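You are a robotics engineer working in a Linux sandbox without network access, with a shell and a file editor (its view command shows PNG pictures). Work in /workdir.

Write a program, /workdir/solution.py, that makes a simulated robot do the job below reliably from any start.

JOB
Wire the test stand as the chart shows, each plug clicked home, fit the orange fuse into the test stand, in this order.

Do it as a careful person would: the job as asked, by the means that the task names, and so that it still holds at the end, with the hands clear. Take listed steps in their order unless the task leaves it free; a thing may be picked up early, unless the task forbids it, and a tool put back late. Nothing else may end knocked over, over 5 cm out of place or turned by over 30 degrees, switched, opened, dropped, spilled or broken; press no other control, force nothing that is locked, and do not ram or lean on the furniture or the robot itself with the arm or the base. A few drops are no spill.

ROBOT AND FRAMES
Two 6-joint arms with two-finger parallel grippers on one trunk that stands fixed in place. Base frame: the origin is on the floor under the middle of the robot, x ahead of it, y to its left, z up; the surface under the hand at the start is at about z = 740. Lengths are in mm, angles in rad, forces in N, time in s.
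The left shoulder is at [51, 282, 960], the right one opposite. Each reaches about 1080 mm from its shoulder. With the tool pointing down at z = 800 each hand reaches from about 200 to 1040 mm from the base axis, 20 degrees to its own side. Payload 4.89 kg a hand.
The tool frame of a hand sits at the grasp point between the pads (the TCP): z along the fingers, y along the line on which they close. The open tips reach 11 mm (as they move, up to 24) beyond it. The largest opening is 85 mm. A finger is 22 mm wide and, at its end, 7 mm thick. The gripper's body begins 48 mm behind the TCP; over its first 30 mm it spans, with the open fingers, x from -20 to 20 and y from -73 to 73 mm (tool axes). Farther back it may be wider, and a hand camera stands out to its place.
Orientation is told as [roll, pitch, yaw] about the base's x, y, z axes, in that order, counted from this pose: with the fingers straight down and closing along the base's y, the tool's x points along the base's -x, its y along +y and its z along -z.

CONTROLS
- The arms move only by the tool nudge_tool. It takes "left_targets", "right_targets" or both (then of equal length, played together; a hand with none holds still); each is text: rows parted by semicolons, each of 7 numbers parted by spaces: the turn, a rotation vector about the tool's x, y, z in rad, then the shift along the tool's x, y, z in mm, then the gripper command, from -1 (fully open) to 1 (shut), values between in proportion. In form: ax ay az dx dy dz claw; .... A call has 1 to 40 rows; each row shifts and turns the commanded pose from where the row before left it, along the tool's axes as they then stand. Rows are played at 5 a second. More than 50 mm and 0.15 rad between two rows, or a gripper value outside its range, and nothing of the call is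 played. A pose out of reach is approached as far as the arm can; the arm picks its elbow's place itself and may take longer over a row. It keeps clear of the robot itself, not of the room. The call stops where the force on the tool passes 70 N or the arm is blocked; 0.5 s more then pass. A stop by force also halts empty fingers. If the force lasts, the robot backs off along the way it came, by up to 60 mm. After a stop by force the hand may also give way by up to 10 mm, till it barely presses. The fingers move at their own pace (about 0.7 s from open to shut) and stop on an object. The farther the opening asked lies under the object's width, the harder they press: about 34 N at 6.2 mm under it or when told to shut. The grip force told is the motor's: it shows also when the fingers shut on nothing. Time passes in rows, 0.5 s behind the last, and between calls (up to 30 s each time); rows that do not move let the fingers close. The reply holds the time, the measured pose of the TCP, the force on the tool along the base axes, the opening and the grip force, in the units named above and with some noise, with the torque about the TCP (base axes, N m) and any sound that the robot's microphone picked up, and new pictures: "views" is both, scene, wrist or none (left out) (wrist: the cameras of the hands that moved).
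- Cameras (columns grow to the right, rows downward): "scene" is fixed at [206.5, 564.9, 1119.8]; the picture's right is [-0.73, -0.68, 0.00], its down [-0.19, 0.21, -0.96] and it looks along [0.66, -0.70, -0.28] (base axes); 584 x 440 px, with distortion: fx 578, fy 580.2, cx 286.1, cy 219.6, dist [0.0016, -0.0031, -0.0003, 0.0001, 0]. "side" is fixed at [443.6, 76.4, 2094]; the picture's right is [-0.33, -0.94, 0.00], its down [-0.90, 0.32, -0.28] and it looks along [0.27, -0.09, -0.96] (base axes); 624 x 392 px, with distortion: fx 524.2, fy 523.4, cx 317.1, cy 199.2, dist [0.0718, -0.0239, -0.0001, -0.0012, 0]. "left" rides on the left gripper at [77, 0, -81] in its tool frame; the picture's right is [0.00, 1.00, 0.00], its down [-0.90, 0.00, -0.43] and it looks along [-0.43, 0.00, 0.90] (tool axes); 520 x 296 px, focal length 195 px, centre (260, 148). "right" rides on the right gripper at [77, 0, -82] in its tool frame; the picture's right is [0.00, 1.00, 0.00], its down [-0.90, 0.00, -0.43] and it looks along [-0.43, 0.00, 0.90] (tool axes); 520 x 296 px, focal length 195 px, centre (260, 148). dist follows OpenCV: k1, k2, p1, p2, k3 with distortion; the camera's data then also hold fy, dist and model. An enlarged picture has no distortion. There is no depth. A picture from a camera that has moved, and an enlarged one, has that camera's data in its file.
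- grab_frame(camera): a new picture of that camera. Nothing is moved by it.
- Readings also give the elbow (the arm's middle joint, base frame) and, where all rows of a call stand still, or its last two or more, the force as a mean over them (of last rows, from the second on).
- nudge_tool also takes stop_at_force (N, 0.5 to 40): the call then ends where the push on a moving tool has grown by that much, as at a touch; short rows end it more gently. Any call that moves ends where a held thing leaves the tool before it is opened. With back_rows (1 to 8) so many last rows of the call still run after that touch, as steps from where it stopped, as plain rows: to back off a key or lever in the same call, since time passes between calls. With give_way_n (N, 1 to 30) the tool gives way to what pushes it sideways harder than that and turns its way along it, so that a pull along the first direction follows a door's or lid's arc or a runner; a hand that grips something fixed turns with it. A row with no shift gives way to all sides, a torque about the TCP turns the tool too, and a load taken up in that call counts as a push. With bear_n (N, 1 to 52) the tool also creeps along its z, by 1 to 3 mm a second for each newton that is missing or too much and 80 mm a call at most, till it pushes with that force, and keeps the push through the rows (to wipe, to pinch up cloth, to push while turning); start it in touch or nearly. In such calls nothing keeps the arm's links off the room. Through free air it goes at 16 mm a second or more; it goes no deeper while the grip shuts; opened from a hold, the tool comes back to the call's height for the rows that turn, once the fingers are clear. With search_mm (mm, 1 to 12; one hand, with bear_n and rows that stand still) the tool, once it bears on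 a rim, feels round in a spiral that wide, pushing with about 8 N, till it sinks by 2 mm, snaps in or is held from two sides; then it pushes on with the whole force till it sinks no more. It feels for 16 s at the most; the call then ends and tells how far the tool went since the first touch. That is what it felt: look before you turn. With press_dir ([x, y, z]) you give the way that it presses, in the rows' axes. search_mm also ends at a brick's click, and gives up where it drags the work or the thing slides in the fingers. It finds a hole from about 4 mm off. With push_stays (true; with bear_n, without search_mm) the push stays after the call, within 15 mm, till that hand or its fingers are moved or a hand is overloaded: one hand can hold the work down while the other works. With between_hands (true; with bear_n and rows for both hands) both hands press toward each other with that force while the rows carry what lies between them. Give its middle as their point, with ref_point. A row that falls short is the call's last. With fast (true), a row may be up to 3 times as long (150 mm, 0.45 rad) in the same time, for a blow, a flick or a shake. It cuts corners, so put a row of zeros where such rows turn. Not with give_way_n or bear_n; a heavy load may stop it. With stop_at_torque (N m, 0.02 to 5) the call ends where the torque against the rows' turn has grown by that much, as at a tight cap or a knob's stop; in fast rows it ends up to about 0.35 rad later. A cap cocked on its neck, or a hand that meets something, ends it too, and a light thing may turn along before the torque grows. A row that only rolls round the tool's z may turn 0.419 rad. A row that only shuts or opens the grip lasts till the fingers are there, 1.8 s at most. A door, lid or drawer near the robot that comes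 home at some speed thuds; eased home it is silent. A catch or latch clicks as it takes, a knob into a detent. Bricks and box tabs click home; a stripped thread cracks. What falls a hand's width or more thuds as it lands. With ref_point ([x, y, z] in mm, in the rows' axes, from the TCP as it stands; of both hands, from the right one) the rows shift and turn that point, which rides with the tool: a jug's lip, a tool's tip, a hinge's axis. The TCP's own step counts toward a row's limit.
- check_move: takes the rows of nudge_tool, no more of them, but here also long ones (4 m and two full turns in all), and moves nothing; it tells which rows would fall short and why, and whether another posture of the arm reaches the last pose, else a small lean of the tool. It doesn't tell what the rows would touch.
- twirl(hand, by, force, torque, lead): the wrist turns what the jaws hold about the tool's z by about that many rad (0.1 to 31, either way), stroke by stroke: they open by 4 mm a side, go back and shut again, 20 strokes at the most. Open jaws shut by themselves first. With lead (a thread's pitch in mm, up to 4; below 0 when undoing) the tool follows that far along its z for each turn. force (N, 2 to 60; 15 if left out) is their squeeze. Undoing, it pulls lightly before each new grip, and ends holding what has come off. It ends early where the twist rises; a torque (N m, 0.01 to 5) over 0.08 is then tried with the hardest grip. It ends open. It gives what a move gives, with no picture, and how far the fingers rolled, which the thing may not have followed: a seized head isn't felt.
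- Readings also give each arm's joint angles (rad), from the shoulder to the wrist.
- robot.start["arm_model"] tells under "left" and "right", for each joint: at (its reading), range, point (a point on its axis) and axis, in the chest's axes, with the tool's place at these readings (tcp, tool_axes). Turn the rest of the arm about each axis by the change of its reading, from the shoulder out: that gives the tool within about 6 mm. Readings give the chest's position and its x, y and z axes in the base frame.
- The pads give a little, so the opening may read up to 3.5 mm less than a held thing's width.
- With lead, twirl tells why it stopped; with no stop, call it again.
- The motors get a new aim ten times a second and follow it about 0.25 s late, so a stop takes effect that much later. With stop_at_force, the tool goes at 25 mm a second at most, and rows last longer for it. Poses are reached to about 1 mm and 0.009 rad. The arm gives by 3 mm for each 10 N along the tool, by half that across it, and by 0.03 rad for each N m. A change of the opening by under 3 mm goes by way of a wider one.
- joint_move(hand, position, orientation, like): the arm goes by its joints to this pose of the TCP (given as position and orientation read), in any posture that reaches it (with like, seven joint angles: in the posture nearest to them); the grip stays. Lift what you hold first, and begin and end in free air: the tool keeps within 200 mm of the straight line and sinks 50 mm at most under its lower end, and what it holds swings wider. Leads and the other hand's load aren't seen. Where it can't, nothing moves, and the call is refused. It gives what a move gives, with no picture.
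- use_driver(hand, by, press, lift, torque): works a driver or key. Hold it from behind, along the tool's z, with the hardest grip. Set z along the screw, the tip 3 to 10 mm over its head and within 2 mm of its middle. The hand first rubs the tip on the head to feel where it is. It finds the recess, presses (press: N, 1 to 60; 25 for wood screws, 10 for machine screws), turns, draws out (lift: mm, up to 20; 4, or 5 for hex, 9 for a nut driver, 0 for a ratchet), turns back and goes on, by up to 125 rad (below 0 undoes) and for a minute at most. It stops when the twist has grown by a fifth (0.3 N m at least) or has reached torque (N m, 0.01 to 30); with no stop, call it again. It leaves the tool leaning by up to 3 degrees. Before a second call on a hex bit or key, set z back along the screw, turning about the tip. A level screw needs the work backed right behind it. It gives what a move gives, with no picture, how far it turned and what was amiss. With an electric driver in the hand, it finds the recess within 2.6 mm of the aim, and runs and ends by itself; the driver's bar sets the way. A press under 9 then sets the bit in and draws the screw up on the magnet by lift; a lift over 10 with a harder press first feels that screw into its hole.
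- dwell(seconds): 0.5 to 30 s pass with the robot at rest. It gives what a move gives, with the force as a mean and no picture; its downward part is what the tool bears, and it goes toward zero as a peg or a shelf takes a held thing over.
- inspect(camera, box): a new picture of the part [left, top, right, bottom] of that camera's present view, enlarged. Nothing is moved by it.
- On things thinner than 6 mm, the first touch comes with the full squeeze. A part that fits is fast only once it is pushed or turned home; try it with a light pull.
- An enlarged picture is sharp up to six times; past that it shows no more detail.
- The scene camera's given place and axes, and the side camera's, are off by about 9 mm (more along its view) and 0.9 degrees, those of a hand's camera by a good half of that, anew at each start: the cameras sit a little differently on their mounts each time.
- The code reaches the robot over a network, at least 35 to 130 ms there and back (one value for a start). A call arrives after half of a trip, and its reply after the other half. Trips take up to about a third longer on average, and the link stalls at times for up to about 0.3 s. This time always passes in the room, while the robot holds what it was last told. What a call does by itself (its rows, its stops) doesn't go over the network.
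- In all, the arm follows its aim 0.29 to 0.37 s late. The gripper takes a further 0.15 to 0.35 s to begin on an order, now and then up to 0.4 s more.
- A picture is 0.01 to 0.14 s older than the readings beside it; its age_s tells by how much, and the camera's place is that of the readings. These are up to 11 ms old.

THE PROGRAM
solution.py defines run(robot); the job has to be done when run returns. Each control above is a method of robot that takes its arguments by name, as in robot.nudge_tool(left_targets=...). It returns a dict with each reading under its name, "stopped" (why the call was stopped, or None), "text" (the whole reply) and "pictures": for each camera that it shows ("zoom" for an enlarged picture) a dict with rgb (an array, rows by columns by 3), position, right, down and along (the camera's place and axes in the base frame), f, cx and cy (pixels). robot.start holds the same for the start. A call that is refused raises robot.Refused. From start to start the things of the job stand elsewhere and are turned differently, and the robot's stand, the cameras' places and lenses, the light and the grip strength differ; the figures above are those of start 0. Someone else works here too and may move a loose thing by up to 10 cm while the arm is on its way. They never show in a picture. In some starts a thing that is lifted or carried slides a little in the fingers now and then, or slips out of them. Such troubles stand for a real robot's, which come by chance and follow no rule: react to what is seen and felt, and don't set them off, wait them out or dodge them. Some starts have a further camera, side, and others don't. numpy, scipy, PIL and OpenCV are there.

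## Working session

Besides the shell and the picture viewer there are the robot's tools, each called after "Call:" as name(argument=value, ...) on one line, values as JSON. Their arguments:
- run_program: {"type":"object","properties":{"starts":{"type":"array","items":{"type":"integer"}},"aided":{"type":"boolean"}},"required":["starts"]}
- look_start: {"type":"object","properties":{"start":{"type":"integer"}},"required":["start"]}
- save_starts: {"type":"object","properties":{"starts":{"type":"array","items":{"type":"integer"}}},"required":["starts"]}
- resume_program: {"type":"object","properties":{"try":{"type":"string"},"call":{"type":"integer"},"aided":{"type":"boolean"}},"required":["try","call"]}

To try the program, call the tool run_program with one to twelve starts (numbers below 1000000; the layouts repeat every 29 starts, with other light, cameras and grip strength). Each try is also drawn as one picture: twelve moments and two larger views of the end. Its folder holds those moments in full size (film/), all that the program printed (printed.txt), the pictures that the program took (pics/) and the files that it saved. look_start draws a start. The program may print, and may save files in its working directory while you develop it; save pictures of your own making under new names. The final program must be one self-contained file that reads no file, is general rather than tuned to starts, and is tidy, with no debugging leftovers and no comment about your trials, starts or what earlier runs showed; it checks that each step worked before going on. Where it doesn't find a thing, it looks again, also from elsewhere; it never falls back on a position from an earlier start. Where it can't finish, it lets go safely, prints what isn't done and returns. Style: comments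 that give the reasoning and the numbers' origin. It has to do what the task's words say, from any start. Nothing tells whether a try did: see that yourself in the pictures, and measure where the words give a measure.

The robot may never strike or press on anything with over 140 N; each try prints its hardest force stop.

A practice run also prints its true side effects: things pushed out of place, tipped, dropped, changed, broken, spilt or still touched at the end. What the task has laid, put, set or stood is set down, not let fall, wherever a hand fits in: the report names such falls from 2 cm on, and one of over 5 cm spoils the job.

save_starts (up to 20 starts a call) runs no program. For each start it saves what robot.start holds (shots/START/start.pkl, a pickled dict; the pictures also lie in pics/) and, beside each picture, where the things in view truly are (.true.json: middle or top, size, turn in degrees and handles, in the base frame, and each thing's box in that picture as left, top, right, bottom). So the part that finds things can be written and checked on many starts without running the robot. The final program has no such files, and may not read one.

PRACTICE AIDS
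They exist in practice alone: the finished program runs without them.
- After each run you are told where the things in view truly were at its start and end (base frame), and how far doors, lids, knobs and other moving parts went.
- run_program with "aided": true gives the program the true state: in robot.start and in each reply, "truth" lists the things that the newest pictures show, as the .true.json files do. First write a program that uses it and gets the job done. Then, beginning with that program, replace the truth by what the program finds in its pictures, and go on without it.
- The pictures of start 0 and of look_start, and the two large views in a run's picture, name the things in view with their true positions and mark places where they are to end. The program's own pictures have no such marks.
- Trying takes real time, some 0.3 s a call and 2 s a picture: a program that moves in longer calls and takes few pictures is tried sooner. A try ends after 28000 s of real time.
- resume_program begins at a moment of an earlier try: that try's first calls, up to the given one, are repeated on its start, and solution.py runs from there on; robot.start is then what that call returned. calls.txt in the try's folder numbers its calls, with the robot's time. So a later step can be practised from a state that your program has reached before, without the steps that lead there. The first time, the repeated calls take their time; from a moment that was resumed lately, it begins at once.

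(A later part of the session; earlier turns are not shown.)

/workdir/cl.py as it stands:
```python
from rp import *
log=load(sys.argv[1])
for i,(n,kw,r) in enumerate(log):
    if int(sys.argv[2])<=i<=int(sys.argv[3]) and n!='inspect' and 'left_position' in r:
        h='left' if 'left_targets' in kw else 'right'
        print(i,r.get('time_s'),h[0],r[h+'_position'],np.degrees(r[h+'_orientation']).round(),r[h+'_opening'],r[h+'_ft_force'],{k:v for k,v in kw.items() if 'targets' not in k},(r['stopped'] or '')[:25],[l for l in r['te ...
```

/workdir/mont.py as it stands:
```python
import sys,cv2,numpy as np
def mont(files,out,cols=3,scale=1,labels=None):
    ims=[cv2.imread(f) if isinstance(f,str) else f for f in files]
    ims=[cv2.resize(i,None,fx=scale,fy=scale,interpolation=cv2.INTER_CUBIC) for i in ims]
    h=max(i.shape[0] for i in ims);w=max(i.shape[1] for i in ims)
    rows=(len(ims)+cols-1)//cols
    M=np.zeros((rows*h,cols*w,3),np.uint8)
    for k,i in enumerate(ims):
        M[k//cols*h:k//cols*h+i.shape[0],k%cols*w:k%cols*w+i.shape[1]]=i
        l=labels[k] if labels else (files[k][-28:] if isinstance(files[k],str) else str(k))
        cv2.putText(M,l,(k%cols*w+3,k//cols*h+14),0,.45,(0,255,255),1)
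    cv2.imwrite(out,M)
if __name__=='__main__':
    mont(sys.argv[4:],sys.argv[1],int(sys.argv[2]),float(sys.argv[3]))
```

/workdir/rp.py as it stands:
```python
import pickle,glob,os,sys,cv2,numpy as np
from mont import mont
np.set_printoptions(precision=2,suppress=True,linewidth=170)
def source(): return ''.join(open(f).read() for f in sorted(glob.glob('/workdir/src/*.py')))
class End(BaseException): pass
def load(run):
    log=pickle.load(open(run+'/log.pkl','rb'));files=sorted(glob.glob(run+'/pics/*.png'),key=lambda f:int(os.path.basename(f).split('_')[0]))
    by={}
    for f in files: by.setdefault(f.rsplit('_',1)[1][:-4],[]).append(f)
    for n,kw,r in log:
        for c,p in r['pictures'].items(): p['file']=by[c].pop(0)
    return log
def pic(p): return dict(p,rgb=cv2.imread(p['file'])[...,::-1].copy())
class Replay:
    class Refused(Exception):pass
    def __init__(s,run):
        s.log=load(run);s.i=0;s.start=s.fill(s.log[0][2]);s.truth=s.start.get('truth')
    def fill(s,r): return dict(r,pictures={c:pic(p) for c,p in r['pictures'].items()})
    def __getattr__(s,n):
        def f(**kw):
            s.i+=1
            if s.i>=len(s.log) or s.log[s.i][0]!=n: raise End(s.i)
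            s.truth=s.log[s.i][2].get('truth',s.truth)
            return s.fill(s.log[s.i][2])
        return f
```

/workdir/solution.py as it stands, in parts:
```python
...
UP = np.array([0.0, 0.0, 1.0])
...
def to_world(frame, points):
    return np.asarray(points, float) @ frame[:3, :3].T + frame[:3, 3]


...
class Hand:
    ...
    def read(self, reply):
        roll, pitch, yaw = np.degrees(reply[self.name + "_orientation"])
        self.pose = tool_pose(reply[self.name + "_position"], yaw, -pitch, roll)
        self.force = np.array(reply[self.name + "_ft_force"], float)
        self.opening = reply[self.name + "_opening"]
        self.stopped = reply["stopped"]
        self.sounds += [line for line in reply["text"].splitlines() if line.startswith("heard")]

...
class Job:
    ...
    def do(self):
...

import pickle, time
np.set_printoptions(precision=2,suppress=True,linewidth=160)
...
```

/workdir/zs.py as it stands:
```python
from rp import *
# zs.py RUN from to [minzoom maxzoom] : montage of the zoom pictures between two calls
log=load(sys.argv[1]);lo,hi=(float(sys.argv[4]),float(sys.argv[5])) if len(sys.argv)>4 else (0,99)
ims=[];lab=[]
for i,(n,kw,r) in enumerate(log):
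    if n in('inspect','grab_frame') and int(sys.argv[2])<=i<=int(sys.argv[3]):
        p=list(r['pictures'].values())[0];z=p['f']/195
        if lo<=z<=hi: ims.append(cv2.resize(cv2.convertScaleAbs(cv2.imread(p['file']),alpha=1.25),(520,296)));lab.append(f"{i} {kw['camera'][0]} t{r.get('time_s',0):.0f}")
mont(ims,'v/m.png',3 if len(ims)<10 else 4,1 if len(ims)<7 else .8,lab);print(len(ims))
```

View /workdir/v/m.png

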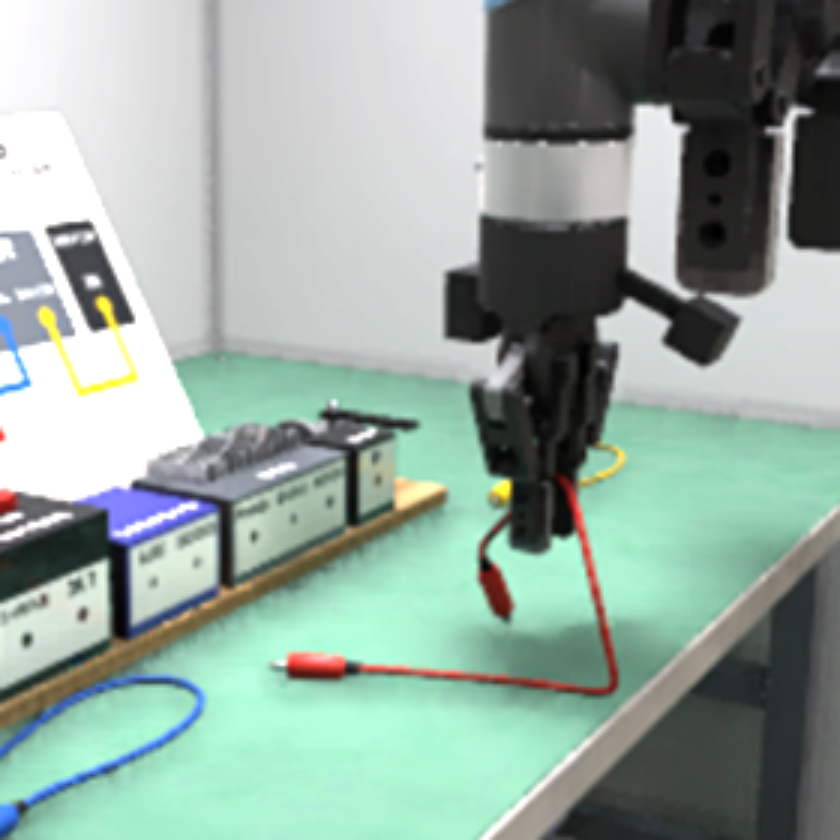

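```bash
cd /workdir && cat > t8.py <<'EOF'
from rp import *
# t8.py RUN:idx ... : examine views and obstacle clouds of a run's own program
ims=[];lab=[]
for arg in sys.argv[1:]:
    RUN,want=arg.split(':');RUN='runs/'+RUN
    src=open(RUN+'/solution.py').read();exec(src[:src.index('import pickle, time')])
    def debug(*a):pass
    R=Replay(RUN);J=Job(R);E=[]
    want=[int(w) for w in want.split(',')]
    _ob=obstacles
    def obstacles(thing,frame,views,solids,table,*a):
        if len(E)>max(want):raise End
        l=_ob(thing,frame,views,solids,table,*a)
        E.append(dict(views=views,solids=solids,frame=frame,table=table,loose=l,thing=thing.name,socket=getattr(thing,'socket',None),stand=J.stand,hand=J.active.name,filled=list(J.filled),whole=thing.whole));return l
    import io,contextlib
    try:
        with contextlib.redirect_stdout(io.StringIO()):J.do()
    except (End,GiveUp) as e:pass
    for i in want:
        e=E[i]
        for v in e['views'][:2]:ims.append(np.clip(v.rgb[...,::-1]*1.3,0,255).astype(np.uint8));lab.append(arg)
        o=e['frame'][:3,3]*(1,1,0)+UP*e['table']
        im=np.zeros((296,520,3),np.uint8);P=e['loose']-o;P=P[np.argsort(P[:,2])]
        col=cv2.applyColorMap((P[:,2]*4.2).astype(np.uint8),cv2.COLORMAP_JET)[:,0]
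        for p,c in zip(P,col): cv2.circle(im,(int(260+2*p[1]),int(148+2*p[0])),1,c.tolist(),-1)
        for p in to_world(e['frame'],e['whole'])-o: cv2.circle(im,(int(260+2*p[1]),int(148+2*p[0])),1,(255,255,255),-1)
        for s in e['solids']: cv2.polylines(im,[cv2.convexHull(((s-o)[:,1::-1]*2+(260,148)).astype(np.int32))],True,(0,255,0))
        ims.append(im);lab.append(str(i))
        e['views']=[dict(v.__dict__) for v in e['views']];e['start']=R.start
        pickle.dump(e,open(f'v/e_{os.path.basename(RUN)}_{i}.pkl','wb'))
mont(ims,'v/m.png',3,1,lab)
EOF
python3 t8.py 013_start8:0,1 013_start23:1 013_start25:0 013_start20:6; for s in 8 23 25; do head -9 runs/013_start$s/debug.txt | cut -c1-140; echo; done; tail -4 runs/013_start20/debug.txt
```

```text
examine orange fuse (([-76.7, 311.7,   9.9]), ([-62.2,  -6.2,  15.4])) 0.81 [-0.1 -1.   1. ]
aside left -4.580720455934078 [  0. -15.   0.] 35.0 (([-110.2,  495. ,    4.8]), ([135. ,   1.6,   0. ]))
hover (([-76.8, 311.3,   9.9]), ([-61.8,  -6.3,  15.3])) 0.82
down [ 0.72  0.26 -0.92] None [ 0.3 -0.7 -0.1]
grip 0.1 [-0.6  0.3 -0.4]
SETBACK the fingers did not close on the orange fuse alone
examine orange fuse (([-87.3, 304.2,   6.9]), ([-77.2,   5.4,  -3.6])) 0.79 [-0.8 -1.5  1.3]
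examine orange fuse (([-86.3, 305.9,   4.8]), ([-77.6,   1.6,   0. ])) 0.68 [ 0.2  0.2 -0.6]
SETBACK the fingers have no room round the orange fuse

options [('POWER', (([-63.6, 142.3,   6.5]), ([98.,  0.,  0.]))), ('OUT', (([-102.9,  132.6,    6.5]), ([98.,  0.,  0.])))]
track left 7 [-0.04  0.08  0.03]
examine red plug (([-63.9, 144.2,   6.5]), ([102.4,   0. ,   0. ])) 0.86 [ 2.   0.2 -0.2]
track right 7 [-2.21 -0.61 -0.31]
examine red plug (([-64.5, 144.1,   6.5]), ([102.6,   0. ,   0. ])) 0.94 [ 0.1 -0.2 -0.2]
track right 5 [0.1  0.24 0.05]
examine red plug (([-104.1,  135.4,    6.5]), ([101.8,   0. ,  -0. ])) 0.91 [-0.3 -0.   0.8]
plan right 1.7 [ 0. 15.  0.] [-6.24  0.   20.64] 22
hover (([-104. ,  135.4,    6.5]), ([102.5,  -0. ,  -0. ])) 0.83

examine orange fuse (([-23.1, 164.1,   4.8]), ([-130.9,    1.6,   -0. ])) 0.79 [ 0.7  1.8 -0.5]
examine orange fuse (([-23.5, 163. ,   4.8]), ([-130.8,    1.6,    0.1])) 0.76 [ 0.3  0.7 -0.5]
SETBACK the fingers have no room round the orange fuse
examine orange fuse (([-23.1, 164.2,   4.8]), ([-130.8,    1.6,   -0. ])) 0.76 [ 0.8  1.9 -0.5]
examine orange fuse (([-23.6, 163. ,   4.8]), ([-131. ,    1.6,    0. ])) 0.76 [ 0.3  0.7 -0.5]
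SETBACK the fingers have no room round the orange fuse
examine orange fuse (([-23.1, 164.2,   4.8]), ([-130.8,    1.6,   -0. ])) 0.79 [ 0.8  1.9 -0.5]
examine orange fuse (([-23.6, 163. ,   4.8]), ([-130.9,    1.6,    0. ])) 0.74 [ 0.3  0.6 -0.5]
SETBACK the fingers have no room round the orange fuse

SETBACK the fingers have no room round the orange fuse
examine orange fuse (([132.9, 291.7,   4.8]), ([179.5,   1.6,  -0. ])) 0.73 [-0.1  0.2 -0.3]
examine orange fuse (([133. , 290.7,   4.8]), ([179.1,   1.6,   0. ])) 0.75 [ 0.1 -0.8 -0.3]
SETBACK the fingers have no room round the orange fuse
```

View /workdir/v/m.png

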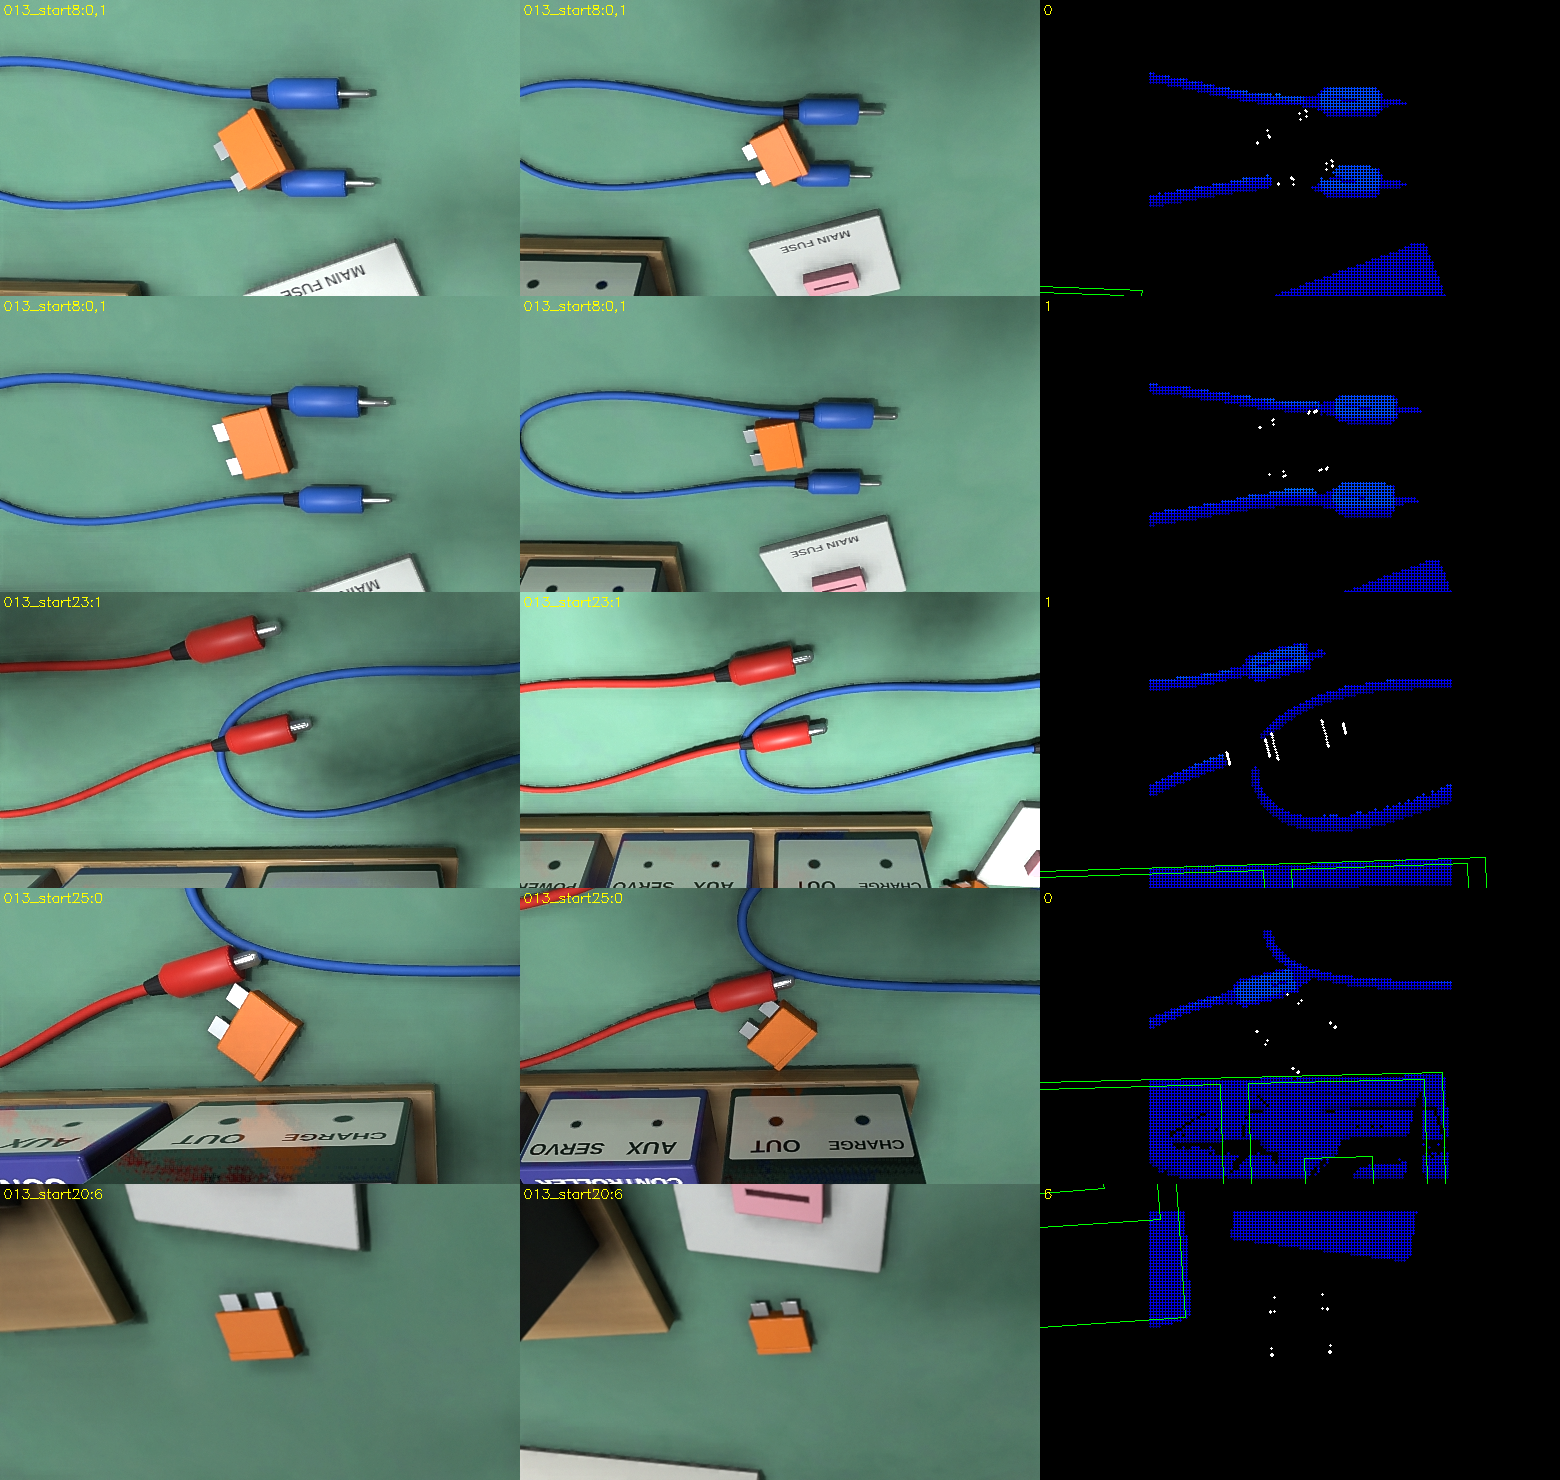

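```bash
cd /workdir && cat > s2.py <<'EOF'
import json,glob,numpy as np
np.set_printoptions(precision=0,suppress=True,linewidth=170)
for s in range(29):
    T={}
    for f in glob.glob(f'shots/{s}/**/*.true.json',recursive=True):
        d=json.load(open(f));d=d if isinstance(d,list) else d.get('things',d)
        for t in d: T.setdefault(t['name'],t)
    if s==0: print(T['wiring chart'],T['test stand'])
    st=T['test stand'];k=[k for k in st if 'turn' in k][0];a=np.radians(st[k]+90);R=np.array([[np.cos(a),-np.sin(a)],[np.sin(a),np.cos(a)]])
    o=np.array(st['centre'][:2])-R@[59.5,0]
    L=lambda n:(np.r_[(np.array(T[n]['centre'][:2])-o)@R,T[n]['centre'][2]-740,T[n][k]-st[k]] if n in T else '-')
    print(s,o,'chart',L('wiring chart'),'fuse',L('orange fuse'),'board',L('fuse board'))
EOF
python3 s2.py; python3 t8.py 013_start23:3
```

```text
Traceback (most recent call last):
  File "/workdir/s2.py", line 8, in <module>
    if s==0: print(T['wiring chart'],T['test stand'])
                   ~^^^^^^^^^^^^^^^^
KeyError: 'wiring chart'
```

View /workdir/v/m.png

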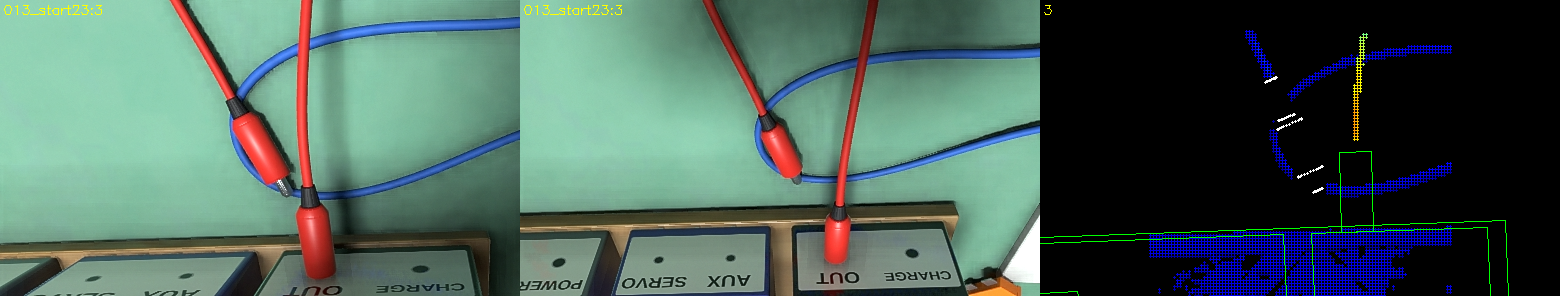

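```bash
cd /workdir && cat > s2.py <<'EOF'
import json,glob,numpy as np,pickle
np.set_printoptions(precision=0,suppress=True,linewidth=170)
for s in range(29):
    T={}
    for f in glob.glob(f'shots/{s}/**/*.true.json',recursive=True):
        d=json.load(open(f));d=d if isinstance(d,list) else d.get('things',d)
        for t in d: T.setdefault(t['name'],t)
    for f in glob.glob(f'runs/*_start{s}/log.pkl'):
        for n,kw,r in pickle.load(open(f,'rb')):
            for t in r.get('truth') or []: T.setdefault(t['name'],t)
    if s==0: print(T.get('wiring chart'),T['test stand'])
    st=T['test stand'];k=[k for k in st if 'turn' in k or 'yaw' in k][0];a=np.radians(st[k]+90);R=np.array([[np.cos(a),-np.sin(a)],[np.sin(a),np.cos(a)]])
    o=np.array(st['centre'][:2])-R@[59.5,0]
    L=lambda n:(np.r_[(np.array(T[n]['centre'][:2])-o)@R,T[n]['centre'][2]-740,T[n][k]-st[k]] if n in T else '-')
    print(s,o,'chart',L('wiring chart'),'fuse',L('orange fuse'),'board',L('fuse board'))
EOF
python3 s2.py
```

```text
{'name': 'wiring chart', 'centre': [1143.0, -35.0, 873.0], 'size': [420.0, 193.0, 265.0], 'yaw': -79.0, 'tilt': 0, 'foot_top_z': [740.0, 1005.0]} {'name': 'test stand', 'centre': [916.0, -76.0, 790.0], 'size': [470.0, 124.0, 100.0], 'yaw': -90.0, 'tilt': 0, 'foot_top_z': [740.0, 840.0], 'box': [223, 120, 400, 214]}
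0 [856. -76.] chart [286.  41. 133.  11.] fuse [  6. 320.  13. 264.] board [ 12. 360.   8.   3.]
1 [837. -34.] chart [255.  28. 133.  -1.] fuse [ 16. 378.   5. 216.] board [114. 350.   8.   2.]
2 [844. -86.] chart - fuse [-171.  285.    5.   14.] board [ 93. 386.   8.  15.]
3 [ 857. -162.] chart - fuse [ -0. 395.   5. -33.] board -
4 [842. -33.] chart - fuse [-103.   79.    5.  188.] board -
5 [845.  13.] chart [287.  16. 133.   3.] fuse [-11. 370.   5. -29.] board [ 64. 338.   8.  17.]
6 [862. -77.] chart [260.  34. 133.   3.] fuse [ -2. 272.   5. 233.] board [ 36. 331.   8. -24.]
7 [ 839. -148.] chart [298.  19. 133.  -8.] fuse [ 86. 276.  13. -26.] board [112. 313.   8.  -8.]
8 [ 883. -139.] chart [303.  50. 133.  10.] fuse [-76. 306.   9. 120.] board [ 21. 347.   8.  22.]
9 [848. -91.] chart [286.  77. 133.  -7.] fuse [-152.  375.    5.  172.] board [ 18. 316.  10.   6.]
10 [848. -81.] chart - fuse [-64. 263.   7. -30.] board -
11 [857. -84.] chart - fuse [-110.  468.    5.  -21.] board [ 44. 352.   8.  30.]
12 [ 889. -108.] chart [294. -26. 133.   0.] fuse [ 20. 301.   5. -90.] board [116. 310.   8.   9.]
13 [ 826. -107.] chart - fuse [-143.  351.    5.  224.] board -
14 [849. -93.] chart - fuse [-236.  371.    5.   20.] board -
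15 [854. -58.] chart - fuse [-43. 364.   5.  74.] board -
16 [830. -95.] chart [245.  34. 133.   4.] fuse [-127.  400.    5.  176.] board [ 64. 359.   8.  -2.]
17 [ 831. -122.] chart - fuse [-100.  423.    5.  217.] board -
18 [ 851. -172.] chart [265.  79. 133.  -4.] fuse [-154.  313.    5.  -62.] board [ 72. 343.   8.   0.]
19 [ 854. -133.] chart [287.  99. 133.   8.] fuse [-132.  125.    5.  169.] board [ 78. 361.   8.   2.]
20 [834. -86.] chart [299.  11. 133. -14.] fuse [129. 290.   5.  -1.] board [ 53. 310.   8. -11.]
21 [841. -30.] chart - fuse [-189.  289.    5.  213.] board -
22 [ 850. -141.] chart - fuse [-196.  398.    5.  -52.] board -
23 [845. -78.] chart [276.  36. 133.   1.] fuse [ 75. 277.  10. 235.] board [ 33. 329.   8.  -6.]
24 [856. -48.] chart - fuse - board -
25 [845. -83.] chart [268.  95. 133.  -7.] fuse [-28. 160.   5.  49.] board [ 37. 393.   8.   4.]
26 [841. -59.] chart - fuse - board -
27 [841. -27.] chart [264. -18. 133.   4.] fuse [ 70. 360.   7. 107.] board [ 46. 299.   8.   4.]
28 [826.  15.] chart - fuse - board -
```

```bash
cd /workdir && for s in 9 19; do grep -v "^hover\|^down\|^options" runs/013_start$s/debug.txt | cut -c1-130 | grep -B7 SETBACK; done; grep -h "^hold before" runs/013_*/debug.txt | tr -d '[]' | awk '{e=sqrt($4^2+$5^2+$6^2); if(e>1.7)print}'; python3 cl.py runs/013_start6 290 312 | cut -c1-150; python3 zs.py runs/013_start6 285 319
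```

```text
ready [-12.84   0.79  -0.31] [ 0.54 -0.98  0.9 ] False ['heard: snap']
pushed [ 1.37 -1.   -0.55] [-9.04  1.08 -0.8 ] False ['heard: snap']
track left 5 [-0.02 -0.05  0.03]
examine blue plug (([-80.1, 378. ,   6.5]), ([123.3,   0. ,  -0. ])) 0.9 [-0.4 -0.3 -0.4]
plan left 4.9 [ 0. 15.  0.] [-6.24  0.   20.64] 22
grip 12.7 [-1.1 -0.6  0.9]
hold grip 12.7 [-0.7 -0.2  0.6]
SETBACK the blue lead caught on something
--
examine blue plug (([-37.3, 422.2,   6.5]), ([87.5,  0. , -0. ])) 0.9 [-1.   0.1 -0.4]
plan left 6.0 [ 0. 15.  0.] [-6.24  0.   20.64] 26
grip 12.9 [0.5 0.1 1.5]
hold grip 12.9 [-0.2  0.4 -0.4]
hold before 12.9 [ 0.3  0.2 -0.4]
ready [-17.09   0.97   0.62] [ 0.2   0.11 -0.4 ] False ['heard: snap']
pushed [-12.01  -0.14   0.57] [-0.29 -0.31 -1.5 ] True []
SETBACK the blue plug did not go home
--
examine blue plug (([-109.2,  -36.7,    6.5]), ([-11.9,   0. ,   0. ])) 0.88 [-1.1 -0.4 -0.4]
plan right 3.3 [ 0. 15.  0.] [-6.24  0.   20.64] 18.5
grip 12.9 [-0.6 -0.8  0.3]
hold grip 12.9 [-1.3  0.2 -0.4]
hold before 12.9 [-0.9  0.3 -1.7]
ready [-16.36  -1.05   0.02] [-0.29 -0.51  0.2 ] False []
pushed [-14.33  -0.64  -0.05] [-1.36 -1.44  0.1 ] True []
SETBACK the blue plug did not go home
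examine red plug (([-129.2,   98.6,   10.9]), ([-113.3,   14.9,    1.4])) 0.49 [ 0.7  0.6 -0.2]
plan right 1.0 [ 0. 25.  0.] [-15.19   0.    22.51] 26
grip 12.5 [ 0.  -0.5  0.1]
hold grip 12.5 [0.7 3.3 0.5]
hold before 12.5 [-3.5 -0.8  0.1]
ready [-13.22   0.62   0.19] [-0.82 -0.36 -0.6 ] False ['heard: snap']
pushed [-10.38   1.25   0.09] [-1.19  0.26 -0.6 ] True []
SETBACK the red plug did not go home
hold before 13.0 -2.3 -0.3  0.1
hold before 12.6 -1.7 -0.1 -0.3
hold before 12.5 -3.5 -0.8  0.1
hold before 12.6 -1.7 -0.5 -1.1
hold before 12.7 -2.1 -0.2  0.4
hold before 29.8 -1.8  0.4  0.8
hold before 12.9 -0.9  0.3 -1.7
290 612.8 l [885.5, 103.9, 890.7] [  1. -48.  -0.] 29.8 [-0.5, 0.5, -0.5] {}  
291 614.2 l [885.0, 102.2, 884.7] [ -0. -48.   1.] 29.8 [-0.7, 0.0, 0.1] {}  
294 616.4 l [884.8, 103.2, 873.0] [ -1. -48.   1.] 29.8 [-0.6, -0.5, 0.1] {}  
295 619.1 l [885.8, 103.6, 870.4] [  0. -49.  -0.] 29.8 [0.4, 0.4, 1.9] {'stop_at_force': 14} stopped in row 10 (left h 
296 620.5 l [884.6, 102.9, 883.8] [ -0. -47.   0.] 29.8 [0.6, 0.2, 0.8] {}  
297 626.1 l [759.9, 410.1, 901.9] [ 0. 40.  1.] 29.8 [0.1, -1.3, 0.6] {}  
298 628.6 l [760.3, 410.8, 789.3] [ 0. 40.  1.] 29.8 [-0.1, -0.4, 0.4] {}  
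299 631.9 l [760.5, 410.9, 768.1] [-0. 41.  0.] 29.8 [-0.1, -0.8, 0.0] {'stop_at_force': 3} stopped in row 13 (left h 
300 633.4 l [760.6, 410.9, 768.3] [-0. 41.  0.] 41.3 [0.5, 0.1, 0.0] {}  
301 634.8 l [799.4, 411.2, 814.8] [-0. 40.  0.] 41.3 [0.1, 0.1, -0.2] {}  
302 636.5 l [798.5, 411.7, 835.8] [-1. 40.  0.] 85.1 [0.7, 0.9, 0.1] {}  
304 638.8 l [796.2, 410.5, 856.6] [-1. 40.  0.] 85.1 [-0.1, -0.7, -0.3] {}  
306 643.3 l [700.5, -2.3, 962.0] [ -0. -42.   0.] 85.1 [0.0, -0.5, -0.6] {}  
310 647.7 l [450.2, 303.5, 1019.5] [ 0. -0. -0.] 85.1 [1.0, 0.4, 0.3] {}  
311 652.0 r [701.8, -149.6, 963.2] [  0. -42.  -0.] 85.3 [0.3, 0.0, 0.3] {}  
14
```

View /workdir/v/m.png

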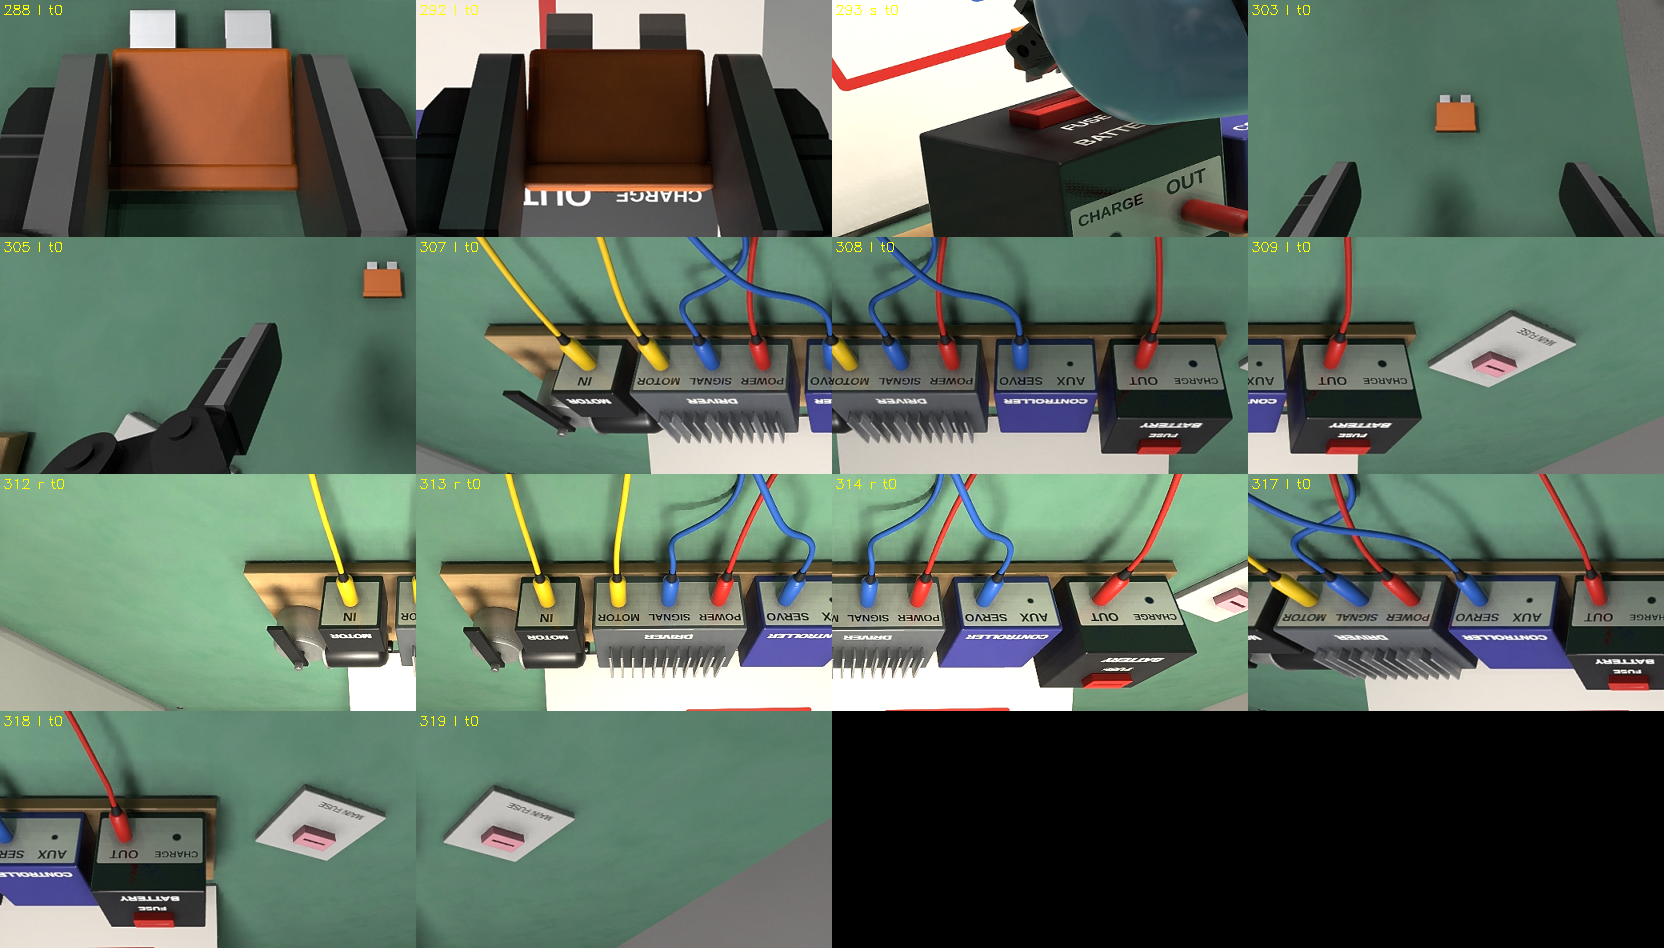

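```bash
cd /workdir && python3 - <<'EOF'
from rp import *
log=load('runs/013_start6')
for i in (302,304): print(log[i][1]['left_targets'][:260]);print(log[i][2]['text'][:700]);print(log[i][2]['stopped'])
import collections
c=collections.Counter()
for run in glob.glob('runs/013_*'):
    for n,kw,r in pickle.load(open(run+'/log.pkl','rb')):
        if n=='nudge_tool':
            for l in r['text'].splitlines():
                if not l.startswith(('left','right','time','chest')): c[''.join(ch for ch in l if not ch.isdigit())[:260]]+=1
for k,v in c.most_common(12):print(v,k)
print(r.keys())
EOF
python3 cl.py runs/013_start6 280 289 | cut -c1-150
```

```text
-0.00000 -0.00000 0.00000 21.03643 -0.07417 -24.72327 -1.00000;0.00000 -0.00000 0.00000 21.03643 -0.07417 -24.72327 -1.00000;-0.00100 -0.12503 0.00101 17.48251 0.00413 -7.45118 -1.00000;-0.00091 -0.12503 0.00101 16.41687 -0.00452 -9.57313 -1.00000;-0.00082 -0.
time_s: 636.5
left_position: [798.5, 411.7, 835.8]
left_orientation: [-0.009, 0.7, 0.002]
left_ft_force: [0.7, 0.9, 0.1]
left_moment: [-0.04, 0.01, 0.01]
left_opening: 85.1
left_grip_force: 0.0
left_joint angles: [-0.143, 1.396, 0.0, 0.042, 0.744, 1.653, -0.11]
left_elbow: [476.8, 473.4, 1033.2]
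left hand out of reach, approached as far as the arm can: row 1 (row 1: joint 3 at its end (1 is at the shoulder); short by 11.0 mm and 0.0 rad)
right_position: [448.4, -299.9, 1018.5]
right_orientation: [0.0, -0.002, -0.002]
right_ft_force: [-0.2, 0.0, 0.6]
right_moment: [0.0, -0.01, 0.02]
right_opening: 24.8
right_grip_force: 0.1
right_joint angles: [-0.037, -0.216, 0.0, 2.084, 1.869, 1.571, -0.035
None
0.00000 0.00000 -0.00000 14.14826 -0.15117 -16.79673 -1.00000;-0.00000 0.00000 -0.00000 14.14826 -0.15117 -16.79673 -1.00000;-0.00074 -0.14027 0.00098 3.91279 -30.85639 -1.54606 -1.00000;-0.00077 -0.14027 0.00084 3.62640 -30.85874 -2.09856 -1.00000;-0.00081 -0
time_s: 638.8
left_position: [796.2, 410.5, 856.6]
left_orientation: [-0.009, 0.695, 0.002]
left_ft_force: [-0.1, -0.7, -0.3]
left_moment: [0.0, 0.0, 0.02]
left_opening: 85.1
left_grip_force: 0.1
left_joint angles: [-0.143, 1.381, 0.0, 0.019, 0.71, 1.653, -0.11]
left_elbow: [475.3, 472.9, 1039.3]
left hand out of reach, approached as far as the arm can: row 2 (row 2: joint 3 at its end (1 is at the shoulder); short by 22.0 mm and 0.0 rad)
right_position: [448.5, -299.8, 1018.5]
right_orientation: [0.0, -0.002, -0.002]
right_ft_force: [0.3, 0.1, 0.6]
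right_moment: [-0.03, -0.02, -0.04]
right_opening: 24.8
right_grip_force: 0.0
right_joint angles: [-0.037, -0.216, 0.0, 2.084, 1.869, 1.571, -0.
None
42 heard: snap
25 stopped in row  (right hand): the force on the tool changed by as much as was asked; the commanded pose now lies on the row's line, as far along as the tool got
20 stopped in row  (left hand): the force on the tool changed by as much as was asked; the commanded pose now lies on the row's line, as far along as the tool got
1 stopped in row  (left hand): the held thing left the tool; the commanded pose is now the measured one
1 heard: thud
dict_keys(['stopped', 'text', 'time_s', 'left_position', 'left_orientation', 'left_ft_force', 'left_moment', 'left_opening', 'left_grip_force', 'left_joint angles', 'left_elbow', 'right_position', 'right_orientation', 'right_ft_force', 'right_moment', 'right_opening', 'right_grip_force', 'right_joint angles', 'right_elbow', "left joints allow a turn about the tool's z of", 'chest position', 'chest axes', 'truth', 'pictures'])
281 591.7 l [783.1, 339.8, 878.0] [ 0. -2.  0.] 85.2 [-0.7, 0.3, 0.6] {}  
283 596.0 l [803.2, 408.3, 879.8] [-0. 37. -1.] 44.1 [0.1, -0.4, 0.0] {}  
285 598.3 l [772.0, 415.2, 775.0] [-0. 40. -1.] 44.1 [0.5, -0.3, -0.2] {}  
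286 600.1 l [764.5, 414.6, 766.0] [-0. 40. -1.] 44.1 [0.1, 1.1, 0.3] {'stop_at_force': 5}  
287 601.6 l [764.5, 414.6, 766.0] [-0. 40. -1.] 29.8 [0.2, 0.1, 0.4] {}  
289 610.6 l [861.3, 169.1, 894.0] [  0. -29.  -0.] 29.8 [-0.2, 0.7, 0.9] {}  
```

```bash
cd /workdir && python3 - <<'EOF'
from rp import *
for run in glob.glob('runs/013_*'):
    for i,(n,kw,r) in enumerate(pickle.load(open(run+'/log.pkl','rb'))):
        if n=='nudge_tool' and ('thud' in r['text'] or 'left the tool' in r['text']): print(run,i,r['stopped'])
EOF
grep -h -B6 -A3 "^stopped" runs/013_*/debug.txt | cut -c1-150; grep -h "^grip" runs/013_*/debug.txt | awk '{printf "%s ",$2}'; grep -h "^pushed" runs/013_start{16,19,9,20}/debug.txt | tr -d '[]' | awk '{printf "%s/%s/%s ",$2,$5,($9!="")?"snap":"-"}'
```

```text
runs/013_start8 43 stopped in row 1 (left hand): the held thing left the tool; the commanded pose is now the measured one
runs/013_start1 101 None
29.9 12.8 12.8 12.7 12.7 12.9 12.5 29.9 29.9 12.7 13.0 29.1 12.6 12.8 12.7 12.6 13.1 12.7 12.9 29.8 30.1 12.8 12.8 12.9 12.5 12.8 12.6 12.7 13.0 12.8 29.9 13.0 12.7 12.8 13.0 13.0 12.9 12.8 30.0 12.6 12.7 12.8 12.6 12.9 13.2 12.7 13.0 29.8 0.1 30.2 12.6 12.8 12.7 12.8 12.9 12.9 12.9 12.8 12.9 12.8 29.7 -1.04/-12.39/snap 0.17/-9.06/snap 0.11/-3.04/snap 0.96/-12.34/snap 0.41/-13.21/snap 1.63/-10.66/snap -2.18/-9.9/- 1.74/-18.4/snap -0.43/-1.63/snap -10.38/-1.19/- 0.44/-0.86/snap -0.52/-13.34/snap -0.47/0.54/snap -0.01/-1.45/snap -0.43/-9.67/- 3.27/-16.87/snap -3.23/-10.1/- 1.82/-17.5/snap 1.77/-8.76/snap 1.37/-9.04/snap -12.01/-0.29/- -14.33/-1.36/- -0.19/-1.62/snap -0.42/-2.85/snap 0.23/-12.14/snap 0.09/-9.45/snap -3.07/-9.9/- 0.83/-17.9/snap -0.48/-10.54/snap 0.69/-9.13/snap -0.16/-8.83/snap 0.73/-11./snap -0.18/-0.56/snap 0.23/-2.35/snap 
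```

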